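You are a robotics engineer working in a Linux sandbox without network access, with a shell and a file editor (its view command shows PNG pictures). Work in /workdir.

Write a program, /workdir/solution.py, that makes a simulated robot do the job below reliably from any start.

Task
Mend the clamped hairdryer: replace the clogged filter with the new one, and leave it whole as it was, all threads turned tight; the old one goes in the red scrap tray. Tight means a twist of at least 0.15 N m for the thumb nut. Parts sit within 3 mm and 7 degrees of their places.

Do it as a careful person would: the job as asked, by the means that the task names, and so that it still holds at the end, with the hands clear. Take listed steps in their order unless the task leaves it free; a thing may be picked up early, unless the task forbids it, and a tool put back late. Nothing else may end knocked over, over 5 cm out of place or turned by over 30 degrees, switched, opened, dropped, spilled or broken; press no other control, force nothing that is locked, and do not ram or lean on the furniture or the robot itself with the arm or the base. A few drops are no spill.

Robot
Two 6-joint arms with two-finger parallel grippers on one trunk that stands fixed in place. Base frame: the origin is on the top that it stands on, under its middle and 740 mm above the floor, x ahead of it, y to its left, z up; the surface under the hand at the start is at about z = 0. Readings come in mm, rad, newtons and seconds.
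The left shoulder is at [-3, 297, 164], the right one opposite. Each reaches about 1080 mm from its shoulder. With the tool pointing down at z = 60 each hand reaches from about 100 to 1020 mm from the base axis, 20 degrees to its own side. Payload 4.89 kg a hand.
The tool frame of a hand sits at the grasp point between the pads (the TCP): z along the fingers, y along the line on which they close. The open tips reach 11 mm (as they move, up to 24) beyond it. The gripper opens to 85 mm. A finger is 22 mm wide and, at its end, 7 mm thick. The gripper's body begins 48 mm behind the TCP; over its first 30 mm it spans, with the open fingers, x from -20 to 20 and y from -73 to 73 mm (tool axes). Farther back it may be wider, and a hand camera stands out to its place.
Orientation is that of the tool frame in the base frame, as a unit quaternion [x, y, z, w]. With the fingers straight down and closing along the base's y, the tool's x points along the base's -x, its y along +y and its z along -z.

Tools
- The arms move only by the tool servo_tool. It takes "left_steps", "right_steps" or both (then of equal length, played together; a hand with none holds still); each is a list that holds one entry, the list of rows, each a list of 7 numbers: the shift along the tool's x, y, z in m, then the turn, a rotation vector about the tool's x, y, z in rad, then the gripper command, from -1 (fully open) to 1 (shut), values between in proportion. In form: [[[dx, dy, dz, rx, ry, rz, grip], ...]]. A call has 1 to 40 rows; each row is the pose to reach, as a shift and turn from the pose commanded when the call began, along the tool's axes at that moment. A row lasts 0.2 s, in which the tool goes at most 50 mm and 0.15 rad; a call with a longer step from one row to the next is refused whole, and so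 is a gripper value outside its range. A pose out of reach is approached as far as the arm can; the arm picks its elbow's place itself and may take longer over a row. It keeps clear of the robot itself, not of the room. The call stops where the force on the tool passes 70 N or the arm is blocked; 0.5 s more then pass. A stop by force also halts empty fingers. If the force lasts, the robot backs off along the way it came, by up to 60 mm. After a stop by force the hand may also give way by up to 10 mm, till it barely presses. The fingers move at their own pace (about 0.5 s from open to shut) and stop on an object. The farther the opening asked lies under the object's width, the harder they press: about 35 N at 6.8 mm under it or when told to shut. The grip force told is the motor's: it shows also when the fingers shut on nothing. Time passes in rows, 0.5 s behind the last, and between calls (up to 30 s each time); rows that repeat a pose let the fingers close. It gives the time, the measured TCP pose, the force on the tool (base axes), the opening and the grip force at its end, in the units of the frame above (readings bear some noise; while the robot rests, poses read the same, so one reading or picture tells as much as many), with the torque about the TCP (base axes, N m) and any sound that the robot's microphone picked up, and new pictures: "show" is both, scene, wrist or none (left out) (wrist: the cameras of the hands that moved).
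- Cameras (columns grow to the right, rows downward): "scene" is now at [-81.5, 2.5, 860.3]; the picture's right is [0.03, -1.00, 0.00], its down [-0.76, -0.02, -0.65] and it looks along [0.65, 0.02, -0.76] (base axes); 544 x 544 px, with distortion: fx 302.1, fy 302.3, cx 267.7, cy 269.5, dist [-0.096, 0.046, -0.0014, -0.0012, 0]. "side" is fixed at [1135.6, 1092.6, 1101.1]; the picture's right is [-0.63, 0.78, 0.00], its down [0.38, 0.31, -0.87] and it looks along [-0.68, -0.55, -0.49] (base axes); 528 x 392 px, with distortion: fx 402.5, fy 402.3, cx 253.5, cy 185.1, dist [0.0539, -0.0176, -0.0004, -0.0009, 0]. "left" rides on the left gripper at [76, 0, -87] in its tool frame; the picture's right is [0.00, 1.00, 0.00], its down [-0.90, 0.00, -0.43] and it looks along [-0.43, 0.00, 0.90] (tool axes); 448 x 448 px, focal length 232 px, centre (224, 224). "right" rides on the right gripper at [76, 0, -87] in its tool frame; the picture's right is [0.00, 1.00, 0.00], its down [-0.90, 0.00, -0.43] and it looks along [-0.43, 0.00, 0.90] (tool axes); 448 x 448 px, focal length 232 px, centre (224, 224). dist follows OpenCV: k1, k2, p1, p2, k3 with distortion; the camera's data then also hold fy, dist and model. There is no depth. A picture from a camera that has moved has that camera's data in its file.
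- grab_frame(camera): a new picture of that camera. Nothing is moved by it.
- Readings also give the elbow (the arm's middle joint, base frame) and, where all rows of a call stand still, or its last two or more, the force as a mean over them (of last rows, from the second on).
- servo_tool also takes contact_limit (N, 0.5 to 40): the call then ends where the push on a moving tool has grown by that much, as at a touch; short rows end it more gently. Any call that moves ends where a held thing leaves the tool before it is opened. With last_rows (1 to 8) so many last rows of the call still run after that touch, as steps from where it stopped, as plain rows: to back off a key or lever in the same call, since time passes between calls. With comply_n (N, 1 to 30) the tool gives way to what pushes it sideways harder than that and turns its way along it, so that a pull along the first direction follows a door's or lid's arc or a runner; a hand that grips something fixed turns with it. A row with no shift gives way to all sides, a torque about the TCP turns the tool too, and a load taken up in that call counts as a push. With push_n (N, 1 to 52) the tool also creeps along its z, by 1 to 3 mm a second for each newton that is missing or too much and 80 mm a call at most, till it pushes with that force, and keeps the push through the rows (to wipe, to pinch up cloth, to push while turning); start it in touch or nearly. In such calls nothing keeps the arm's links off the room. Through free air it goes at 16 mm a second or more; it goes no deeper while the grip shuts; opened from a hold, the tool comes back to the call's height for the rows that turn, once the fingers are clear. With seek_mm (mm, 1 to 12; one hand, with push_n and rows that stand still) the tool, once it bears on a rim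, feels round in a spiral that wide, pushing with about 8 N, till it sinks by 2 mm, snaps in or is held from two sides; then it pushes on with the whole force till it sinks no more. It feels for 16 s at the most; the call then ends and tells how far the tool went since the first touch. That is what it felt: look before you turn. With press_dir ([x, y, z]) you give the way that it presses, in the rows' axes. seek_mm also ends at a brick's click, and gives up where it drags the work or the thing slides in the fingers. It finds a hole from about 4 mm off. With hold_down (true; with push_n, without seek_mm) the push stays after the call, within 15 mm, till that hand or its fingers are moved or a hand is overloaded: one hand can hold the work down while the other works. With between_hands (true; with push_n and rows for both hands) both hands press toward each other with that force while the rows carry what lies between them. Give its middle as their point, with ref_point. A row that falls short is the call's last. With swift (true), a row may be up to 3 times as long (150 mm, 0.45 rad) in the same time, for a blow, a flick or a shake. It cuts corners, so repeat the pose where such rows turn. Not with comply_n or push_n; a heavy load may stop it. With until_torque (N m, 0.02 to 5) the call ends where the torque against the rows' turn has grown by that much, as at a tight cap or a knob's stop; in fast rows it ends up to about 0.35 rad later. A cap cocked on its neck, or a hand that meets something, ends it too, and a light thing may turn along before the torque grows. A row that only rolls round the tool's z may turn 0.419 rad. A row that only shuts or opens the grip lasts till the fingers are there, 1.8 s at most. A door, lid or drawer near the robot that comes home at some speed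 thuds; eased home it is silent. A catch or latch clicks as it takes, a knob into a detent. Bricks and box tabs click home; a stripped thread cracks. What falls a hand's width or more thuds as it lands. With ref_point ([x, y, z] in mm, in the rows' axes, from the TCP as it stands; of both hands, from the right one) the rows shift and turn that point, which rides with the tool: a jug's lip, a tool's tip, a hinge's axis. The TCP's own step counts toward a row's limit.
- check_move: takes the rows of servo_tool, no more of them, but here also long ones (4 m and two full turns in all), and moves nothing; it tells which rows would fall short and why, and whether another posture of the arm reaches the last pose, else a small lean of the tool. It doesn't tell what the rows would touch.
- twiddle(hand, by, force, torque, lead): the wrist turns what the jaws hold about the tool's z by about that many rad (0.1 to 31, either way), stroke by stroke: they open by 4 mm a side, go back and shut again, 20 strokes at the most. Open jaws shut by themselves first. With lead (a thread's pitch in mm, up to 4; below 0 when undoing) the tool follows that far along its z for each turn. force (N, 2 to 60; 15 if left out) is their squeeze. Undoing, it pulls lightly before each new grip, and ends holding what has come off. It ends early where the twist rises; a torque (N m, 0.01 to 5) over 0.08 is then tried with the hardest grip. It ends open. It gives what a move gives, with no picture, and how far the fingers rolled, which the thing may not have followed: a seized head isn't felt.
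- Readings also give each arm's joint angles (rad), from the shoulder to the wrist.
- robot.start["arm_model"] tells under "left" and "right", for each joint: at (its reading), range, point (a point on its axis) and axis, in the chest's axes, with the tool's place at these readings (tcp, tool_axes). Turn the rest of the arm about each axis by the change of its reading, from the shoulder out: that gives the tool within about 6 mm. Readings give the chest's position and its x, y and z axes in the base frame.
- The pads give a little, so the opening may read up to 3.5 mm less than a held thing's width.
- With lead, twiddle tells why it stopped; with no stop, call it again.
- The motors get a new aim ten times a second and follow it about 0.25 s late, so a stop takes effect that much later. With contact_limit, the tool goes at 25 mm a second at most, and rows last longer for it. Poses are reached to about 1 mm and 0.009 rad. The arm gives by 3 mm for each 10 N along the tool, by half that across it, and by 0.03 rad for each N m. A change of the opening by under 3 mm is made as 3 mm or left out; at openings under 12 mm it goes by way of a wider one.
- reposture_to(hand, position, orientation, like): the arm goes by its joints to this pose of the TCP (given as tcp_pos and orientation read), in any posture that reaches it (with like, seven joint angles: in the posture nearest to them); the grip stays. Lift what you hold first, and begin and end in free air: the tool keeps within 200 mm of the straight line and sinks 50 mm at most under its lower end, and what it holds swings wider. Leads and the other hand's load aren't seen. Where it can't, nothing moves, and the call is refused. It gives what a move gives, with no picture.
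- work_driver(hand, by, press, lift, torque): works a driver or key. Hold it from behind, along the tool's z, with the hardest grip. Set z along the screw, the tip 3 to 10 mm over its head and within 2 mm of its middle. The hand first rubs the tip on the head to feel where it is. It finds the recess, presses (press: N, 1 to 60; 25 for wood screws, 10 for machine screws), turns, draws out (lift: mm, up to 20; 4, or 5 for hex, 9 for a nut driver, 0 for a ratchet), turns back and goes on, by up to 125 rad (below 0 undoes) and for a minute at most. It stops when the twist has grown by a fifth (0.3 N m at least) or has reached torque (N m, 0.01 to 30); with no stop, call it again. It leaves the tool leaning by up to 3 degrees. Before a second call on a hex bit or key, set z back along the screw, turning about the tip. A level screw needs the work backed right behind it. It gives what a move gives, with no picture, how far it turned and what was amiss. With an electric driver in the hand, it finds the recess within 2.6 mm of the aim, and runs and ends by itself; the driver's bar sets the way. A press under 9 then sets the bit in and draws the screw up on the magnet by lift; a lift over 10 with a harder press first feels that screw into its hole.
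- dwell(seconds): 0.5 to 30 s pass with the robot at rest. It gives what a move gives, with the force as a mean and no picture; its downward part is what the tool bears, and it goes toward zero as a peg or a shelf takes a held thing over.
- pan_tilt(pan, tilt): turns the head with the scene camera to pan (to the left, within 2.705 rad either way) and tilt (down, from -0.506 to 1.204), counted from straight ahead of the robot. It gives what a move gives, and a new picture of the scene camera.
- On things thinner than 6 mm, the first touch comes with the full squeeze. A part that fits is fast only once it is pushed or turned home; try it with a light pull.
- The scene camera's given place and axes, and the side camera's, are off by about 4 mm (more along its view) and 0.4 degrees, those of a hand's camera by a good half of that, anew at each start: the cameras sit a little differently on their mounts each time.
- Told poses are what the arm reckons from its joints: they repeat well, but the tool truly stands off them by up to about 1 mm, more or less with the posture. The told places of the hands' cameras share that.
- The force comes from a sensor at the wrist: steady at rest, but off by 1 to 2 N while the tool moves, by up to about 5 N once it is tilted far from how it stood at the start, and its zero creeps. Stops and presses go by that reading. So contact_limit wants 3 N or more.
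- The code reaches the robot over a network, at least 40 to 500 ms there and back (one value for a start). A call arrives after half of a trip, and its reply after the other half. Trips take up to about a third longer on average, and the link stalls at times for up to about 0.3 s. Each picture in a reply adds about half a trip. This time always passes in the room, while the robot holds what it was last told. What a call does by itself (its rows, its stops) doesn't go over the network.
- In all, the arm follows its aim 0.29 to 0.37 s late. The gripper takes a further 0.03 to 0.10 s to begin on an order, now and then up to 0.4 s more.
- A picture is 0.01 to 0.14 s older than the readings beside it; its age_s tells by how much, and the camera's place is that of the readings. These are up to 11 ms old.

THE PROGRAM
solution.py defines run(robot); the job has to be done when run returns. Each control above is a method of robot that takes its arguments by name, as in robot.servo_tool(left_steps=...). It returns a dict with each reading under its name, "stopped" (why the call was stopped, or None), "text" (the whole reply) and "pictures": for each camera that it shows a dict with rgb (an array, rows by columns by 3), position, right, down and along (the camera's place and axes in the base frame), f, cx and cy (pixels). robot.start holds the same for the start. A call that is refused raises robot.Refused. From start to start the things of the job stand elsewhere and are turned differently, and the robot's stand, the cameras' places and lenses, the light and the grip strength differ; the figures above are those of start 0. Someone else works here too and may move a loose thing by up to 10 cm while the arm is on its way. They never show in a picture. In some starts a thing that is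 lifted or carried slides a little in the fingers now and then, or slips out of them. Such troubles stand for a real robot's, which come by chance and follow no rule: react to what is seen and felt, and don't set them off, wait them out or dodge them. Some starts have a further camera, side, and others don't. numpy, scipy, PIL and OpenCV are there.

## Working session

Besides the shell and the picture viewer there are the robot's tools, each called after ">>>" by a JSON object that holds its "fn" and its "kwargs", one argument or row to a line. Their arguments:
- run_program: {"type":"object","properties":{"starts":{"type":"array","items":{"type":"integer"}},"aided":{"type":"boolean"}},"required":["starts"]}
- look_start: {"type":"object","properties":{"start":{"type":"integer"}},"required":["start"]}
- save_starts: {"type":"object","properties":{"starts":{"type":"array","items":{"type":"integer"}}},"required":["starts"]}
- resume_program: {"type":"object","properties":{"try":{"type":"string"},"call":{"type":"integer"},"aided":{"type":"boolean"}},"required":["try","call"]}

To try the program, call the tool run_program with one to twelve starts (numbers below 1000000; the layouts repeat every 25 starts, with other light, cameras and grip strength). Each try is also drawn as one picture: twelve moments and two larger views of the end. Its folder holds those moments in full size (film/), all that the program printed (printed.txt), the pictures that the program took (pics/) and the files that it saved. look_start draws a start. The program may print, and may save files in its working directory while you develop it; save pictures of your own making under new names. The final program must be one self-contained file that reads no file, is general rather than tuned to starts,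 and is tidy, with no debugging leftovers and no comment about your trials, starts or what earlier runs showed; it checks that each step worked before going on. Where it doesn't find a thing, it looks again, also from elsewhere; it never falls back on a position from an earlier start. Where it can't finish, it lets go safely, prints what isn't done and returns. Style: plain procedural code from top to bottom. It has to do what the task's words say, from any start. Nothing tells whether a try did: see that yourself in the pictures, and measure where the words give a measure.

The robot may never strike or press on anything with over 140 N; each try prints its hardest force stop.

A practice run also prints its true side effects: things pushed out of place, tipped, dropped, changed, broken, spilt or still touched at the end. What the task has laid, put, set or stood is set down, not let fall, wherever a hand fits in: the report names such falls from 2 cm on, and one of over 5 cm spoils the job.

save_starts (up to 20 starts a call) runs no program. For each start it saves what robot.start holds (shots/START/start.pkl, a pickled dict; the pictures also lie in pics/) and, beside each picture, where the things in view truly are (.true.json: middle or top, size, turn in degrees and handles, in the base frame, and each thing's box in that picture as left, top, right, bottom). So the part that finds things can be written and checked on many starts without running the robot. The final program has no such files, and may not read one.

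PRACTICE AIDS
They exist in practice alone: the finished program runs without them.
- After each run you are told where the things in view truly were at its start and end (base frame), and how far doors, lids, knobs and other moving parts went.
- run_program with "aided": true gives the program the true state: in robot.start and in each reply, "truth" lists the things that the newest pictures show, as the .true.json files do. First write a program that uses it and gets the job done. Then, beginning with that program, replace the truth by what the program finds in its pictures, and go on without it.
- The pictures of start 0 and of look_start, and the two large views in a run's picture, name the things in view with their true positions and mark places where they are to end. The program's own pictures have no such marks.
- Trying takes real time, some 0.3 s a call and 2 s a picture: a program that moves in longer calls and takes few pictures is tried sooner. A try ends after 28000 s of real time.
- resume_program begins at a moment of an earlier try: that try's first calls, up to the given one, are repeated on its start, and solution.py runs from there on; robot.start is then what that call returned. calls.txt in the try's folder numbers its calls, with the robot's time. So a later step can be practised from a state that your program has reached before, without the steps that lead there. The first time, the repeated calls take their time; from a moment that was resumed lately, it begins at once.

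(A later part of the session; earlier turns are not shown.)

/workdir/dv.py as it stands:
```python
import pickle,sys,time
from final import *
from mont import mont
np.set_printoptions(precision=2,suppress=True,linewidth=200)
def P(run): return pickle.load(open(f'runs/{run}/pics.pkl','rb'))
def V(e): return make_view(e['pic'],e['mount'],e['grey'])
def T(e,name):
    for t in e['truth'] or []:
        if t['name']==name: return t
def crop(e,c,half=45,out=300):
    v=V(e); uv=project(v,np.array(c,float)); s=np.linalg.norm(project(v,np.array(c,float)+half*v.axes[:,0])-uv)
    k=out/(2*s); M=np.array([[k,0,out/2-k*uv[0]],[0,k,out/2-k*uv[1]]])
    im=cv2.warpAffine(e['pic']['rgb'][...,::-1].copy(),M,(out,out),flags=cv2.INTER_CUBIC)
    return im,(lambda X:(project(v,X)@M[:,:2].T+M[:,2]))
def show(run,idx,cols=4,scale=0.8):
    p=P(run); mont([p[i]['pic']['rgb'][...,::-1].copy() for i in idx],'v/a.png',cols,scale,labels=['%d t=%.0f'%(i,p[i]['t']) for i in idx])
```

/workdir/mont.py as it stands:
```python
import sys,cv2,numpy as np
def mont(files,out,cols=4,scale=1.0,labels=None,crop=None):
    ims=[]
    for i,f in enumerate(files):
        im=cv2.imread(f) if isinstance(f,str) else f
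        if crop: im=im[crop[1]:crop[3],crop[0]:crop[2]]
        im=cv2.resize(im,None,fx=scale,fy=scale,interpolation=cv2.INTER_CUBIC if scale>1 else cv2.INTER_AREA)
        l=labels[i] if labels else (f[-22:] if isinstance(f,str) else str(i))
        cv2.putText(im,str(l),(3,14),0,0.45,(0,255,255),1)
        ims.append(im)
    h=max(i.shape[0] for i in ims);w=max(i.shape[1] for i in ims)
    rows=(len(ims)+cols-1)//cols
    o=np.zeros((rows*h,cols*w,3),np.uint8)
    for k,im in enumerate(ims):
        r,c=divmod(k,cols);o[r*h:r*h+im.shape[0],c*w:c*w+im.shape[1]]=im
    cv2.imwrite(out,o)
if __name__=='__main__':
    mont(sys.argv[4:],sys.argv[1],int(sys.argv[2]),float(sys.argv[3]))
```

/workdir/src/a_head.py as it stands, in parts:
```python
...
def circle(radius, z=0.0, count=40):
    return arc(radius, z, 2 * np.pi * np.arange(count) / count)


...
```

```bash
cd /workdir; cat > lg.sh <<'EOF'
#!/bin/sh
# compact dev log
sed -e 's/stopped in row [0-9]* ([a-z]* hand): //' -e 's/the force on the tool changed by as much as was asked.*/TOUCH/' -e 's/servo_tool/sv/' -e 's/ T \[[^]]*\]//' -e 's/  */ /g' -e 's/\[ /[/g' -e 's/ \]/]/g' -e 's/thumb nut/nut/;s/intake cover/cover/;s/lint screen/screen/;s/clogged filter/old/;s/new filter/new/' runs/$1/dev.txt | cut -c1-${2:-150}
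EOF
chmod +x lg.sh; ./lg.sh 014_start1 | awk '$1>330' | grep -v "recheck 6\|recheck 3\|tray\|reject" | head -90
```

```text
 330.2 sv left [579.6 329.7 29.4] F [0.2, 0.3, 1.0] w 59.5 18.6 TOUCH
 333.4 recheck 4 cover pic 30 [0.1 -0.5 0.] [579.1 329.5 15.] tilt 0.0 sc 0.77 ERR [0.1 0.5 0.] ttilt 0
 340.7 find screen pic 32 [581.1 -179.1 171.9] tilt 3.0 sc 0.74 ERR [1.1 -0.1 -0.1] ttilt 0
 340.7 grasps left 1 yaw 0.00 lean 0.00 open 66 z 189.5 cost 0.0
 343.1 recheck 2.4 screen pic 33 [-0.2 0.1 0.] [580.7 -178.9 172.] tilt 0.0 sc 0.75 ERR [0.7 0.1 0.] ttilt 0
 343.1 grasps left 1 yaw 0.00 lean 0.00 open 66 z 189.5 cost 0.0
 350.9 park left [378. 303. 0.] swing -0.05
 362.2 sv left [378.4 302.6 22.4] F [0.1, 1.3, 0.4] w 50.4 14.1 TOUCH
 365.8 recheck 4 screen pic 35 [0.2 -0.5 0.] [378.2 302.5 5.] tilt 0.0 sc 0.92 ERR [0.2 0.5 0.] ttilt 0
 373.1 find old pic 37 [581.3 -178.7 159.7] tilt 4.9 sc 0.60 ERR [1.3 0.3 -0.3] ttilt 0
 373.1 grasps left 1 yaw 0.00 lean 0.00 open 66 z 176.0 cost 0.0
 375.7 recheck 2.4 old pic 38 [-0.3 -0.2 0.] [580.9 -178.9 159.5] tilt 0.0 sc 0.65 ERR [0.9 0.1 -0.5] ttilt 0
 375.7 grasps left 1 yaw 0.00 lean 0.00 open 66 z 176.0 cost 0.0
 392.4 held old pic 40 slide [0.3 -0.5 0.] w 44.1 2.3 [581.2 -179.3 219.9] tilt 0.0 sc 0.79 ERR [1.2 -0.3 -0.1] ttilt 0
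 399.8 held old pic 42 slide [0.3 -0.1 0.] w 44.1 2.1 [545.5 154.1 32.1] tilt 0.5 sc 0.77 ERR [0.5 0.1 0.1] ttilt 0
 403.8 sv left [545.6 154.3 29.2] F [-0.3, 0.4, 1.2] w 44.1 2.3 TOUCH
 407.6 recheck 4 old pic 43 [-0.8 0.2 0.] [545.1 154.1 12.5] tilt 0.0 sc 0.84 ERR [1.1 0.1 0.5] ttilt 0
 414.9 find new pic 45 [505.1 -346.5 12.4] tilt 2.8 sc 0.84 ERR [0.1 -0.5 0.4] ttilt 0
 414.9 grasps right 581 yaw -0.26 lean 0.00 open 66 z 29.0 cost -1.3
 420.4 recheck 2.4 new pic 46 [0.5 -0. 0.] [505.3 -346.8 12.5] tilt 0.0 sc 0.88 ERR [0.3 -0.8 0.5] ttilt 0
 420.4 grasps right 581 yaw -0.26 lean 0.00 open 66 z 29.0 cost -1.3
 438.2 held new pic 48 slide [-1.5 1.6 0.] w 43.0 0.0 [503. -344.7 221.5] tilt 0.6 sc 0.09 ERR [8. 15.3 209.5] ttilt 0
 438.2 PRINT The new: it slipped out of the fingers. Trying again.
 440.9 find new pic 50 [495.7 -360.7 13.] tilt 1.7 sc 0.85 ERR [0.7 -0.7 1.] ttilt 0
 440.9 grasps right 647 yaw 0.52 lean 0.00 open 66 z 29.0 cost -1.2
 447.0 recheck 2.4 new pic 51 [0. -0.2 0.] [495.6 -361.2 12.5] tilt 0.0 sc 0.90 ERR [0.6 -1.2 0.5] ttilt 0
 447.0 grasps right 647 yaw 0.52 lean 0.00 open 66 z 29.0 cost -1.2
 462.6 held new pic 53 slide [-0.3 -0.5 0.] w 43.8 2.0 [494.8 -361. 221.2] tilt 0.1 sc 0.83 ERR [-0.2 -1. 1.2] ttilt 0
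 465.1 stud [581. -179.2 190.] off [0.5 0.1 0.] 0.75
 465.1 held new pic 54 slide [-0. -0.5 0.] w 43.8 2.2 [636.2 -179. 220.] tilt 0.1 sc 0.88 ERR [0.2 -1. 1.] ttilt 0
 477.3 sv right [580.1 -179.2 177.1] F [-0.2, -0.1, 0.2] w 44.1 1.4 TOUCH
 484.3 find new pic 56 [580.6 -179. 159.1] tilt 1.1 sc 0.74 ERR [0.6 -0. -0.9] ttilt 0
 490.7 find screen pic 58 [379.1 303.2 -0.7] tilt 2.9 sc 0.90 ERR [1.1 1.2 -5.7] ttilt 0
 490.7 grasps left 377 yaw 0.00 lean 0.00 open 60 z 22.8 cost 1.8
 495.7 recheck 2.4 screen pic 59 [-0.5 -0.3 0.] [378.4 302.3 5.] tilt 0.0 sc 0.92 ERR [0.4 0.3 0.] ttilt 0
 495.7 grasps left 710 yaw 0.00 lean 0.00 open 66 z 22.5 cost -1.4
 508.8 sv left [377.7 302.8 163.7] F [-0.4, 0.5, 0.5] w 43.8 0.1 the held thing left the tool; the commanded pose is now the 
 508.8 PRINT The screen: it slipped out of the fingers. Trying again.
 512.6 find screen pic 62 [377.8 303.5 4.9] tilt 2.2 sc 0.91 ERR [0.8 0.5 -0.1] ttilt 0
 512.6 grasps left 710 yaw 0.00 lean 0.00 open 66 z 22.5 cost -1.4
 517.7 PRINT The screen: it is no longer where it was seen. Trying again.
 522.5 find screen pic 65 [420.3 245.9 3.8] tilt 0.7 sc 0.88 ERR [1.3 0.9 -1.2] ttilt 0
 522.5 grasps left 439 yaw 0.00 lean 0.00 open 66 z 22.5 cost -1.4
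 527.8 recheck 2.4 screen pic 66 [-0.9 -0.2 0.] [419.5 245.5 5.] tilt 0.0 sc 0.93 ERR [0.5 0.5 0.] ttilt 0
 527.8 grasps left 443 yaw 0.00 lean 0.00 open 66 z 22.5 cost -1.4
 545.5 stud [580.7 -178.6 190.] off [0.3 0.7 0.] 0.67
 545.5 held screen pic 68 slide [-0. -0.4 0.] w 50.8 15.4 [622.7 -161.2 217.1] tilt 0.7 sc 0.90 ERR [0.7 0.8 0.1] ttilt 1
 555.8 sv left [580.5 -178. 189.7] F [0.6, 0.2, 1.9] w 50.8 15.4 TOUCH
 563.7 find screen pic 70 [581.4 -178.4 172.4] tilt 2.6 sc 0.74 ERR [1.4 0.6 0.4] ttilt 0
 568.7 find cover pic 72 [581. 331. 14.5] tilt 5.2 sc 0.65 ERR [2. 2. -0.5] ttilt 0
 568.7 grasps left 780 yaw 0.00 lean 0.00 open 73 z 30.0 cost -1.4
 574.2 recheck 2.4 cover pic 73 [-1. -0.5 0.] [579.1 329.5 15.] tilt 0.0 sc 0.81 ERR [0.1 0.5 0.] ttilt 0
 574.2 grasps left 780 yaw 0.00 lean 0.00 open 73 z 30.0 cost -1.4
 591.0 stud [578. -175.9 190.] off [-2.5 3.4 0.] 0.53
 591.0 held cover pic 75 slide [-0.8 -0.6 0.] w 59.1 15.9 [617.9 -163.3 224.6] tilt 0.2 sc 0.52 ERR [0.9 -0.3 0.6] ttilt 0
 599.6 sv left [578.6 -175.4 207.2] F [-0.1, 0.1, 1.2] w 59.1 16.2 TOUCH
 603.4 sv left [578.9 -176.1 203.9] F [-0.8, 0.9, 4.0] w 59.1 15.7 seek it sank and bears again, or is held from two sides; the comm
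 603.4 PRINT The cover: its hole did not find the stud. Trying again.
 605.3 park left [579. 330. 0.] swing -0.08
 615.7 sv left [579.6 329.6 31.2] F [0.2, 0.6, 0.1] w 58.4 15.0 TOUCH
 619.2 recheck 4 cover pic 76 [-3.2 -0.6 0.] [575.8 329.4 15.] tilt 0.0 sc 0.75 ERR [-0.2 0.4 0.] ttilt 0
 624.0 find cover pic 78 [575.8 330.3 17.] tilt 1.4 sc 0.68 ERR [-0.2 1.3 2.] ttilt 0
 624.0 grasps left 780 yaw 0.00 lean 0.00 open 73 z 30.0 cost -1.4
 629.3 recheck 2.4 cover pic 79 [-1.1 -0.2 0.] [576.1 329.4 15.] tilt 0.0 sc 0.82 ERR [0.1 0.4 0.] ttilt 0
 629.3 grasps left 780 yaw 0.00 lean 0.00 open 73 z 30.0 cost -1.4
 646.2 stud [581.4 -179.2 190.] off [1. 0.1 0.] 0.40
 646.2 held cover pic 81 slide [0. -0.7 0.] w 58.4 15.8 [617.5 -163.4 222.3] tilt 0.0 sc 0.73 ERR [0.5 0.6 0.3] ttilt 0
 658.2 sv left [581.5 -178.3 182.8] F [-0.4, -0.1, 1.0] w 58.4 15.7 TOUCH
 667.4 find cover pic 83 [581.5 -178.7 167.6] tilt 1.0 sc 0.66 ERR [1.5 0.3 0.6] ttilt 0
 672.0 find nut pic 85 [428.1 -44.7 7.4] tilt 3.6 sc 0.94 ERR [0.1 0.3 0.4] ttilt 0
 672.0 grasps left 580 yaw 0.00 lean 0.00 open 41 z 26.0 cost -1.4
 677.0 recheck 2.4 nut pic 86 [0.1 -0.3 0.] [428.7 -45.3 7.] tilt 0.0 sc 0.92 ERR [0.7 -0.3 0.] ttilt 0
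 677.0 grasps left 580 yaw 0.00 lean 0.00 open 41 z 26.0 cost -1.4
 692.9 stud [581. -178.8 190.] off [0.5 0.5 0.] 0.80
 692.9 held nut pic 88 slide [0.2 -0.4 0.] w 25.5 16.7 [619.5 -163.6 218.6] tilt 0.2 sc 0.91 ERR [1.5 0.4 0.6] ttilt 0
 700.1 sv left [579.9 -178.4 213.8] F [-0.3, 0.3, 0.8] w 25.5 16.1 TOUCH
 704.5 sv left [579.8 -178.2 213.7] F [0.6, -1.4, -0.6] w 25.5 16.2 seek it sank and bears again, or is held from two sides; the comm
 770.1 twiddle left [580.1 -178.1 210.7] F [-0.7, -0.1, 0.0] w 38.8 0.1 
 779.5 find nut pic 90 [580.6 -178.9 191.6] tilt 2.8 sc 0.82 ERR [0.6 0.1 -0.4] ttilt 0
 779.5 grasps left 1 yaw 0.00 lean 0.00 open 41 z 210.6 cost 0.0
 781.8 recheck 2.4 nut pic 91 [0. 0.3 0.] [580.8 -178.6 191.6] tilt 0.0 sc 0.92 ERR [0.8 0.4 -0.4] ttilt 0
 781.8 grasps left 1 yaw 0.00 lean 0.00 open 41 z 210.6 cost 0.0
 861.0 twiddle left [580.6 -178.5 208.3] F [-0.5, 0.1, -0.1] w 39.9 0.0 the twist at the wrist rose to the torque asked for
 867.7 find nut pic 93 [580.6 -178.8 189.1] tilt 1.1 sc 0.79 ERR [0.6 0.2 0.1] ttilt 0
 867.7 grasps left 1 yaw 0.00 lean 0.00 open 41 z 208.0 cost 0.0
 869.9 recheck 2.4 nut pic 94 [-0.1 0.1 0.] [580.4 -178.6 189.] tilt 0.0 sc 0.88 ERR [0.4 0.4 0.] ttilt 0
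 869.9 grasps left 1 yaw 0.00 lean 0.00 open 41 z 208.0 cost 0.0
 884.3 sv left [580.8 -178.5 208.8] F [0.2, -0.2, 0.3] w 25.5 17.2 the torque grew by the amount asked; the commanded pose is 
 890.6 PRINT The hairdryer is mended.
```

```bash
cd /workdir && for r in 014_start2 014_start3; do ./lg.sh $r | grep -A3 " stud \[" | grep -v find | cut -c1-130; done; python - <<'EOF'
from dv import *
import re
ims=[]
for r in ('014_start1','014_start2','014_start3'):
    p=P(r); L=open(f'runs/{r}/dev.txt').read().split('\n')
    for k,l in enumerate(L):
        if ' stud [' in l:
            i=int(re.search(r'pic (\d+)',L[k+1]).group(1)); s=np.array([float(x) for x in re.search(r'\[(.*?)\]',l).group(1).split()])
            im,f=crop(p[i],s,16,200); im=(255*(im/255.)**0.7).astype(np.uint8)
            cv2.polylines(im,[f(s+circle(2.5)[0]).round().astype(np.int32)],True,(0,255,0),1); ims.append(im)
mont(ims,'v/a.png',7,1)
EOF
```

```text
 422.7 stud [550.3 13.4 190.] off [-0.5 -0.4 0.] 0.82
 422.7 held new pic 49 slide [0.1 0.2 0.] w 44.0 2.7 [604.3 14.4 217.1] tilt 0.5 sc 0.82 ERR [-1.7 0.4 2.1] ttilt 1
 429.4 sv right [551.2 13.9 218.7] F [-0.2, -0.7, 0.1] w 43.6 1.4 TOUCH
 437.5 sv right [551.2 13.1 180.9] F [0.7, -0.1, 0.8] w 44.0 2.6 seek it sank and bears again, or is held from two sides; the com
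--
 471.6 stud [550.6 13.6 190.] off [-0.2 -0.2 0.] 0.78
 471.6 held screen pic 56 slide [0.4 0.5 0.] w 50.8 18.0 [606.9 14. 220.] tilt 0.3 sc 0.85 ERR [-0.1 -0. 0.] ttilt 0
 481.8 sv right [550.8 12.9 189.5] F [0.0, 0.3, 0.5] w 50.8 17.6 TOUCH
 489.0 reject screen pic 58 [543. 12.8 188.] tilt 0.0 sc 0.56 ERR [-8. -0.2 16.] ttilt 0
--
 511.8 stud [550.9 13.2 190.] off [0.1 -0.6 0.] 0.55
 511.8 held cover pic 63 slide [0. -0. 0.] w 59.2 20.5 [605. 14.5 224.4] tilt 0.5 sc 0.69 ERR [-0. 0.5 0.4] ttilt 0
--
 556.6 stud [550.4 13.8 190.] off [-0.4 0. 0.] 0.85
 556.6 held nut pic 70 slide [0.3 0.5 0.] w 25.5 20.0 [605.5 14.5 218.4] tilt 0.3 sc 0.85 ERR [-0.5 0.5 -0.6] ttilt 0
 563.9 sv right [550.2 13.1 213.6] F [-0.6, -0.3, 0.3] w 25.5 20.4 TOUCH
 581.2 sv right [549.9 12.7 212.7] F [8.3, 7.2, 8.1] w 25.5 20.3 seek 
 412.9 stud [424.9 46.3 190.] off [0.1 -0.7 0.] 0.68
 412.9 held new pic 49 slide [0.4 0.2 0.] w 43.3 2.5 [479.6 47.8 221.] tilt 0.6 sc 0.81 ERR [0.6 -0.2 -0.] ttilt 1
 421.2 sv right [424.6 46.4 204.] F [0.3, 0.8, -0.3] w 42.8 1.7 TOUCH
 439.6 sv right [424. 46.8 174.2] F [0.2, -1.2, -0.1] w 42.4 0.5 seek it sank and bears again, or is held from two sides; the com
--
 471.7 stud [424.9 46.7 190.] off [0.1 -0.3 0.] 0.72
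 471.7 held screen pic 56 slide [-0.3 -0.1 0.] w 50.4 17.7 [479.2 46.9 220.2] tilt 0.1 sc 0.87 ERR [1.2 -0.1 0.2] ttilt 0
 481.9 sv right [425.3 46.7 189.7] F [-0.5, -0.1, 0.1] w 50.4 17.9 TOUCH
 489.1 reject screen pic 58 [417.4 47. 188.] tilt 0.0 sc 0.56 ERR [-6.6 0. 16.] ttilt 0
--
 516.4 stud [424.7 46.2 190.] off [-0.1 -0.8 0.] 0.62
 516.4 held cover pic 63 slide [0.1 0.1 0.] w 58.8 23.5 [481. 47.9 220.6] tilt 0.7 sc 0.73 ERR [0. -0.1 0.6] ttilt 1
 526.0 sv right [425. 46.4 182.8] F [-0.3, 0.1, 0.4] w 58.8 23.0 TOUCH
--
 561.0 stud [425.4 47. 190.] off [0.6 -0. 0.] 0.79
 561.0 held nut pic 70 slide [0. 0.2 0.] w 26.5 23.7 [481.5 47.8 218.3] tilt 0.0 sc 0.86 ERR [0.5 -0.2 0.3] ttilt 0
 568.4 sv right [425. 46.7 214.1] F [-0.2, -0.3, 0.2] w 26.5 23.7 TOUCH
 573.1 sv right [424.9 46.6 213.8] F [0.6, 1.6, -0.1] w 26.5 22.7 seek it sank and bears again, or is held from two sides; the com
```

View /workdir/v/a.png

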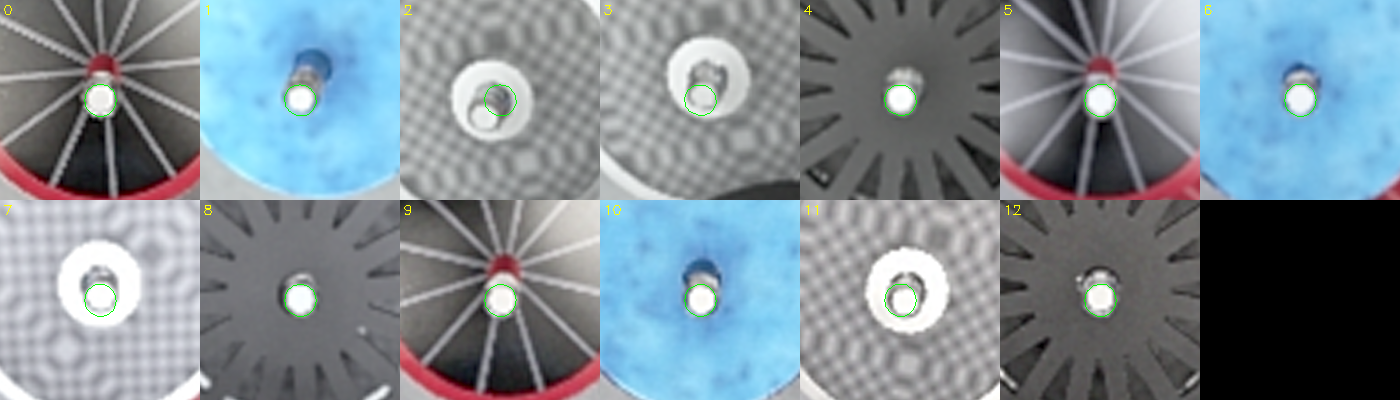

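```bash
cd /workdir && cat mk.sh && cat src/a_head.py src/b_vision.py
```

```text
#!/bin/sh
cat src/a_head.py src/b_vision.py src/c_survey.py src/d_motion.py src/e_find.py src/f_grasp.py src/g_steps.py > final.py
cat final.py "$@" > solution.py
python -m pyflakes final.py 2>/dev/null; python -c "import solution"; wc -l final.py
"""Change the intake filter of the clamped hairdryer.

On the dryer's upright stud sit, from below: filter, lint screen, intake cover and
thumb nut. They are taken off one by one, the clogged filter goes to the scrap tray,
and the stack is built up again on the new filter. Every step begins by looking for
its part and is repeated until the part is seen where it belongs.

Lengths are in mm, angles in rad, places in the base frame.
"""
from types import SimpleNamespace

import cv2
import numpy as np
from scipy.optimize import least_squares, minimize
from scipy.spatial.transform import Rotation

UP = np.array([0.0, 0.0, 1.0])
UPRIGHT = Rotation.identity()
FINGERS_DOWN = Rotation.from_quat([0, 1, 0, 0])
SIDE = {"left": 1, "right": -1}
SHOULDERS = {hand: np.array([60.0, 420.0 * side, 164.0]) for hand, side in SIDE.items()}
STRETCH = 765.0
TRAVEL_HEIGHT = 238.0
CELL = 3.0

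NUT, COVER, SCREEN, OLD, NEW = "thumb nut", "intake cover", "lint screen", "clogged filter", "new filter"
FOAM = (OLD, NEW)

# seat: height of the part's underside on the dryer. rings: the circles on its face, rim first.
# reach: how far its middle lies beyond the TCP when it is held. shut: the opening asked for to
# hold it; foam is held lightly, as its hole narrows in a grip. lightness, warmth: see tones().
PARTS = {
    NUT: SimpleNamespace(radius=13.3, height=14.0, seat=182.0, rings=(13.1, 3.0),
                         reach=19.0, shut=19.0, lightness=(-1.2, 1.2), warmth=(0.08, 1.5)),
    COVER: SimpleNamespace(radius=29.6, height=30.0, seat=152.0, rings=(28.0, 23.9, 3.3),
                           reach=15.0, shut=52.0, lightness=(-2.5, -0.25), warmth=(-0.25, 0.25)),
    SCREEN: SimpleNamespace(radius=26.0, height=10.0, seat=167.0, rings=(25.8, 23.2, 7.0, 3.2),
                            reach=17.5, shut=44.0, lightness=(-0.8, 0.7), warmth=(-0.2, 0.15)),
    OLD: SimpleNamespace(radius=26.0, height=15.0, seat=152.0, rings=(25.4, 3.25),
                         reach=16.5, shut=43.0, lightness=(-1.0, 0.4), warmth=(-0.02, 0.45)),
    NEW: SimpleNamespace(radius=26.0, height=15.0, seat=152.0, rings=(25.4, 3.25),
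                         reach=16.5, shut=43.0, lightness=(-1.0, 0.8), warmth=(-2.0, -0.25)),
}
COVER_MOUTH = (29.6, 27.5)
STUD_RADIUS, STUD_TOP, NUT_TOP = 2.5, 190.0, 196.0

# The dryer in its own frame (x along the handle): rods as two ends and a radius, and its base plate.
HANDLE_HEIGHT = 115.0
DRYER_RODS = (((0, 0, 45), (0, 0, 158), 41), ((0, 0, HANDLE_HEIGHT), (135, 0, HANDLE_HEIGHT), 28),
              ((0, 55, 0), (0, 55, 90), 15), ((0, 0, 70), (0, 55, 70), 16), ((90, 33, 95), (115, 33, 95), 24))
PLATE_MIDDLE, PLATE_HALF, PLATE_TOP = np.array([35.0, 12.0]), np.array([105.0, 60.0]), 10.0

TRAY_HALF, TRAY_FLOOR = np.array([85.0, 70.0]), 5.0
TRAY_RIMS = {"scrap": 22.0, "spares": 12.0}
LEAFLET_LEAN, LEAFLET_HEIGHT = 0.52, 265.0


class Mishap(Exception):
    """A step went wrong and can be tried again."""


class Trouble(Exception):
    """The job cannot go on."""


# ---------------------------------------------------------------- geometry

def wrap(angle):
    return (angle + np.pi) % (2 * np.pi) - np.pi


def distance(a, b):
    """The distance between places, seen from above."""
    return np.linalg.norm(np.asarray(a)[..., :2] - np.asarray(b)[..., :2], axis=-1)


def spin(angle):
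    return Rotation.from_rotvec(angle * UP)


def into_frame(points, origin, yaw):
    """Points in the axes of a thing that stands on the table at an origin, turned by a yaw."""
    return (points - np.array([*origin[:2], 0.0])) @ spin(yaw).as_matrix()


def outside_rectangle(points, half):
    """The signed distance, seen from above, to a rectangle round the origin."""
    beyond = abs(points[..., :2]) - half
    return np.linalg.norm(np.maximum(beyond, 0), axis=-1) + np.minimum(beyond.max(axis=-1), 0)


def grid(middle, half, step, z=0.0):
    """Level points round a middle, as a table with x along its rows and y along its columns."""
    half = np.broadcast_to(half, 2)
    xs, ys = (middle[k] + step * np.arange(-(half[k] // step), half[k] // step + 1) for k in (0, 1))
    x, y = np.meshgrid(xs, ys, indexing="ij")
    return np.stack([x, y, np.full_like(x, z)], axis=-1).astype(float)


def arc(radius, z, angles):
    """Points of a level circle and its tangents there."""
    cos, sin = np.cos(angles), np.sin(angles)
    return np.stack([radius * cos, radius * sin, z + 0 * cos], axis=1), np.stack([-sin, cos, 0 * cos], axis=1)


def circle(radius, z=0.0, count=40):
    return arc(radius, z, 2 * np.pi * np.arange(count) / count)


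def line(start, end, count):
    """Points of a straight line and its direction at each."""
    way = np.subtract(end, start)
    return np.linspace(start, end, count), np.tile(way / np.linalg.norm(way), (count, 1))


def join(edges):
    return np.concatenate([edge[0] for edge in edges]), np.concatenate([edge[1] for edge in edges])


def turned(edges, turn):
    return turn.apply(edges[0]), turn.apply(edges[1])


def make_pose(middle, turn=UPRIGHT, score=0.0):
    """Where a part's middle is, how it is turned, and how well the pictures bear that out."""
    return SimpleNamespace(middle=np.array(middle, float), turn=turn, score=score)


def tilt(turn):
    return np.arccos(np.clip(turn.apply(UP)[2], -1, 1))


def rest_height(name, turn):
    """The height of a part's middle over its lowest point."""
    return PARTS[name].height / 2 * abs(np.cos(tilt(turn))) + PARTS[name].radius * np.sin(tilt(turn))


# ---------------------------------------------------------------- pictures

def camera_pose(picture, mount):
    """The place and axes of a picture's camera, corrected by the shift and turn of its mount."""
    axes = np.stack([picture["right"], picture["down"], picture["along"]], axis=1).astype(float)
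    return SimpleNamespace(picture=picture, eye=picture["position"] + axes @ mount[:3],
                           axes=axes @ Rotation.from_rotvec(mount[3:]).as_matrix())


def make_view(picture, mount=np.zeros(6), grey=None):
    """A picture with its camera's pose, its slopes of brightness and the table's colour in it."""
    view = camera_pose(picture, mount)
    view.rgb, view.grey = picture["rgb"].astype(np.float32), grey
    log = cv2.GaussianBlur(np.log(view.rgb + 25), (0, 0), 0.8)
    view.du, view.dv = cv2.Sobel(log, -1, 1, 0, scale=1 / 8), cv2.Sobel(log, -1, 0, 1, scale=1 / 8)
    return view


def project(view, points):
    picture = view.picture
    local = (np.asarray(points, float) - view.eye) @ view.axes
    depth = np.maximum(local[..., 2], 1.0)
    x, y = local[..., 0] / depth, local[..., 1] / depth
    if "dist" in picture:
        k1, k2, p1, p2, k3 = picture["dist"]
        r2 = x * x + y * y
        scale = 1 + r2 * (k1 + r2 * (k2 + r2 * k3))
        x, y = (x * scale + 2 * p1 * x * y + p2 * (r2 + 2 * x * x),
                y * scale + 2 * p2 * x * y + p1 * (r2 + 2 * y * y))
    return np.stack([picture["cx"] + picture["f"] * x, picture["cy"] + picture.get("fy", picture["f"]) * y], axis=-1)


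def sample(image, pixels):
    """The image's three channels at these pixels; zero outside the picture."""
    flat = np.clip(pixels, -9, 9999).astype(np.float32).reshape(-1, 2)
    table = np.zeros((len(flat) // 256 + 1, 256, 2), np.float32)
    table.reshape(-1, 2)[:len(flat)] = flat
    values = cv2.remap(image, table, None, cv2.INTER_LINEAR)
    return values.reshape(-1, 3)[:len(flat)].reshape(pixels.shape[:-1] + (3,))


def colours(view, points):
    return sample(view.rgb, project(view, points))


def tones(rgb, grey):
    """Lightness, redness and warmth of colours, as logarithms against the table's grey."""
    red, green, blue = np.moveaxis(np.log(rgb + 8) - np.log(grey + 8), -1, 0)
    return (red + green + blue) / 3, red - 2 * green + blue, red - blue


def edge_score(view, edges, places, contrast=0.04):
    """For each place of a set of edges, roughly the share of them that the picture shows."""
    points, tangents = edges
    world = np.reshape(places, (-1, 1, 3)) + points
    pixels = project(view, world)
    way = project(view, world + 0.1 * tangents) - pixels
    way = (way / (np.linalg.norm(way, axis=-1, keepdims=True) + 1e-9)).astype(np.float32)
    du, dv = sample(view.du, pixels), sample(view.dv, pixels)
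    across = ((du * way[..., 1:] - dv * way[..., :1]) ** 2).mean(axis=-1)
    along = ((du * way[..., :1] + dv * way[..., 1:]) ** 2).mean(axis=-1)
    return ((np.sqrt(across) - np.sqrt(along)) / np.sqrt(across + along + contrast ** 2)).mean(axis=-1)


def best_place(view, edges, places):
    """The place among these at which the edges show best, and their score there."""
    places = places.reshape(-1, 3)
    scores = edge_score(view, edges, places)
    return places[scores.argmax()], scores.max()


def climb(score, steps):
    """The offsets from zero with the best score, searched at the scale of the steps; a zero step stays."""
    basis = np.diag(steps).astype(float)[np.nonzero(steps)]
    simplex = np.vstack([np.zeros(len(basis)), np.eye(len(basis))])
    found = minimize(lambda q: -score(q @ basis), simplex[0], method="Nelder-Mead",
                     options={"initial_simplex": simplex, "xatol": 0.04, "fatol": 2e-4})
    return found.x @ basis


def centre_edges(view, edges, guess, half):
    """Where level edges of known height lie near a guess, and their score."""
    place, _ = best_place(view, edges, grid(guess, half, 0.8, guess[2]))
    place = place + climb(lambda shift: edge_score(view, edges, place + shift, 0.12)[0], (0.4, 0.4, 0))
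    return place, edge_score(view, edges, place)[0]


# ---------------------------------------------------------------- parts in pictures

def spoke_edges(z):
    """The edges of the sixteen spokes in the cover's face."""
    spoke = join([line((15, side, z), (22, side, z), 3) for side in (-1.8, 1.8)])
    return join([turned(spoke, spin(k * np.pi / 8)) for k in range(16)])


SPOKES = spoke_edges(PARTS[COVER].height / 2)


def outline(name, pose, eye):
    """The edges that a part shows to an eye, as offsets from its middle."""
    part = PARTS[name]
    x, y, z = pose.turn.apply(eye - pose.middle, inverse=True)
    face, aside = np.copysign(part.height / 2, z), np.hypot(x, y)
    face_on = abs(z) - part.height / 2 > 0.3 * aside
    edges = []
    if face_on and name == COVER and z < 0:
        edges += [circle(radius, face) for radius in COVER_MOUTH]
    elif face_on:
        edges += [circle(radius, face) for radius in part.rings] + [SPOKES] * (name == COVER)
    if not face_on or abs(np.cos(tilt(pose.turn))) < 0.7 < aside / (2 * part.radius):
        seen = np.arctan2(y, x) + np.arccos(min(part.radius / aside, 1)) * np.linspace(-1, 1, 20)
        near, far = arc(part.radius, face, seen), arc(part.radius, -face, seen)
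        edges += [far] + [near] * (not face_on) + [line(near[0][k], far[0][k], 12) for k in (0, -1)]
    return turned(join(edges), pose.turn)


def looks_like(view, name, pose):
    """Whether the picture has the part's colour where this pose puts it."""
    part = PARTS[name]
    x, y, z = pose.turn.apply(view.eye - pose.middle, inverse=True)
    if abs(z) > 0.7 * np.hypot(x, y):
        skin = join([circle(share * part.radius, np.copysign(part.height / 2, z), 20) for share in (0.45, 0.75)])
    else:
        seen = np.arctan2(y, x) + np.linspace(-0.9, 0.9, 20)
        skin = join([arc(part.radius, share * part.height, seen) for share in (-0.25, 0.25)])
    rgb = np.median(colours(view, pose.middle + pose.turn.apply(skin[0])), axis=0)
    lightness, redness, warmth = tones(rgb, view.grey)
    if name in (NUT, SCREEN) and rgb.max() > 228 and warmth > -0.15:
        return True  # metal that mirrors a lamp
    return (part.lightness[0] < lightness < part.lightness[1] and part.warmth[0] < warmth < part.warmth[1]
            and redness < 0.35)


def pose_score(views, name, pose, contrast=0.04):
    return np.mean([edge_score(view, outline(name, pose, view.eye), pose.middle, contrast)[0] for view in views])


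def refine(views, name, pose):
    """The pose near a given one that fits several pictures best."""
    def moved(offsets):
        return make_pose(pose.middle + offsets[:3], pose.turn * Rotation.from_rotvec(offsets[3:]))

    twist = 0.03 * (name == COVER)
    if twist:
        pose = max((moved(np.array([0, 0, 0, 0, 0, k * np.pi / 64])) for k in range(8)),
                   key=lambda other: pose_score(views, name, other, 0.12))
    for scale in (1.0, 0.4):
        steps = scale * np.array([1.5, 1.5, 2.5, 0.06, 0.06, twist])
        pose = moved(climb(lambda offsets: pose_score(views, name, moved(offsets), 0.12), steps))
    pose.score = pose_score(views, name, pose)
    return pose


def recentre(view, name, pose, half):
    """A pose shifted on the level to where one picture shows the part."""
    middle, score = centre_edges(view, outline(name, pose, view.eye), pose.middle, half)
    return make_pose(middle, pose.turn, score)


def resting_turns(name, askew):
    """The ways in which a part may lie: flat or, if askew, leaning, on its side and upside down."""
    if not askew:
        return [UPRIGHT, spin(np.pi / 32)] if name == COVER else [UPRIGHT]
    ways = [(0.38, np.pi / 4, 8), (np.pi / 2, np.pi / 18, 18)]
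    if name == COVER:
        ways = [ways[0], (np.pi / 2, np.pi / 18, 36), (np.pi, 0, 1)]
    return [spin(k * step) * Rotation.from_rotvec([0, lean, 0]) for lean, step, count in ways for k in range(count)]


def guess_poses(view, name, middle, half, floors, turns):
    """The likeliest poses of a part that rests at one of these heights in a square round a middle."""
    guesses = []
    for turn in turns:
        for floor in floors:
            for tile in grid(middle, half, 44, floor + rest_height(name, turn)).reshape(-1, 3):
                pitch = np.linalg.norm(view.eye - tile) / 160
                edges = outline(name, make_pose(tile, turn), view.eye)
                place, score = best_place(view, (edges[0][::2], edges[1][::2]), grid(tile, 23, pitch, tile[2]))
                if score > 0.15:
                    place, score = best_place(view, edges, grid(place, pitch, pitch / 2, place[2]))
                    guesses.append(make_pose(place, turn, score))
    return sorted((guess for guess in guesses if looks_like(view, name, guess)), key=lambda guess: -guess.score)
```

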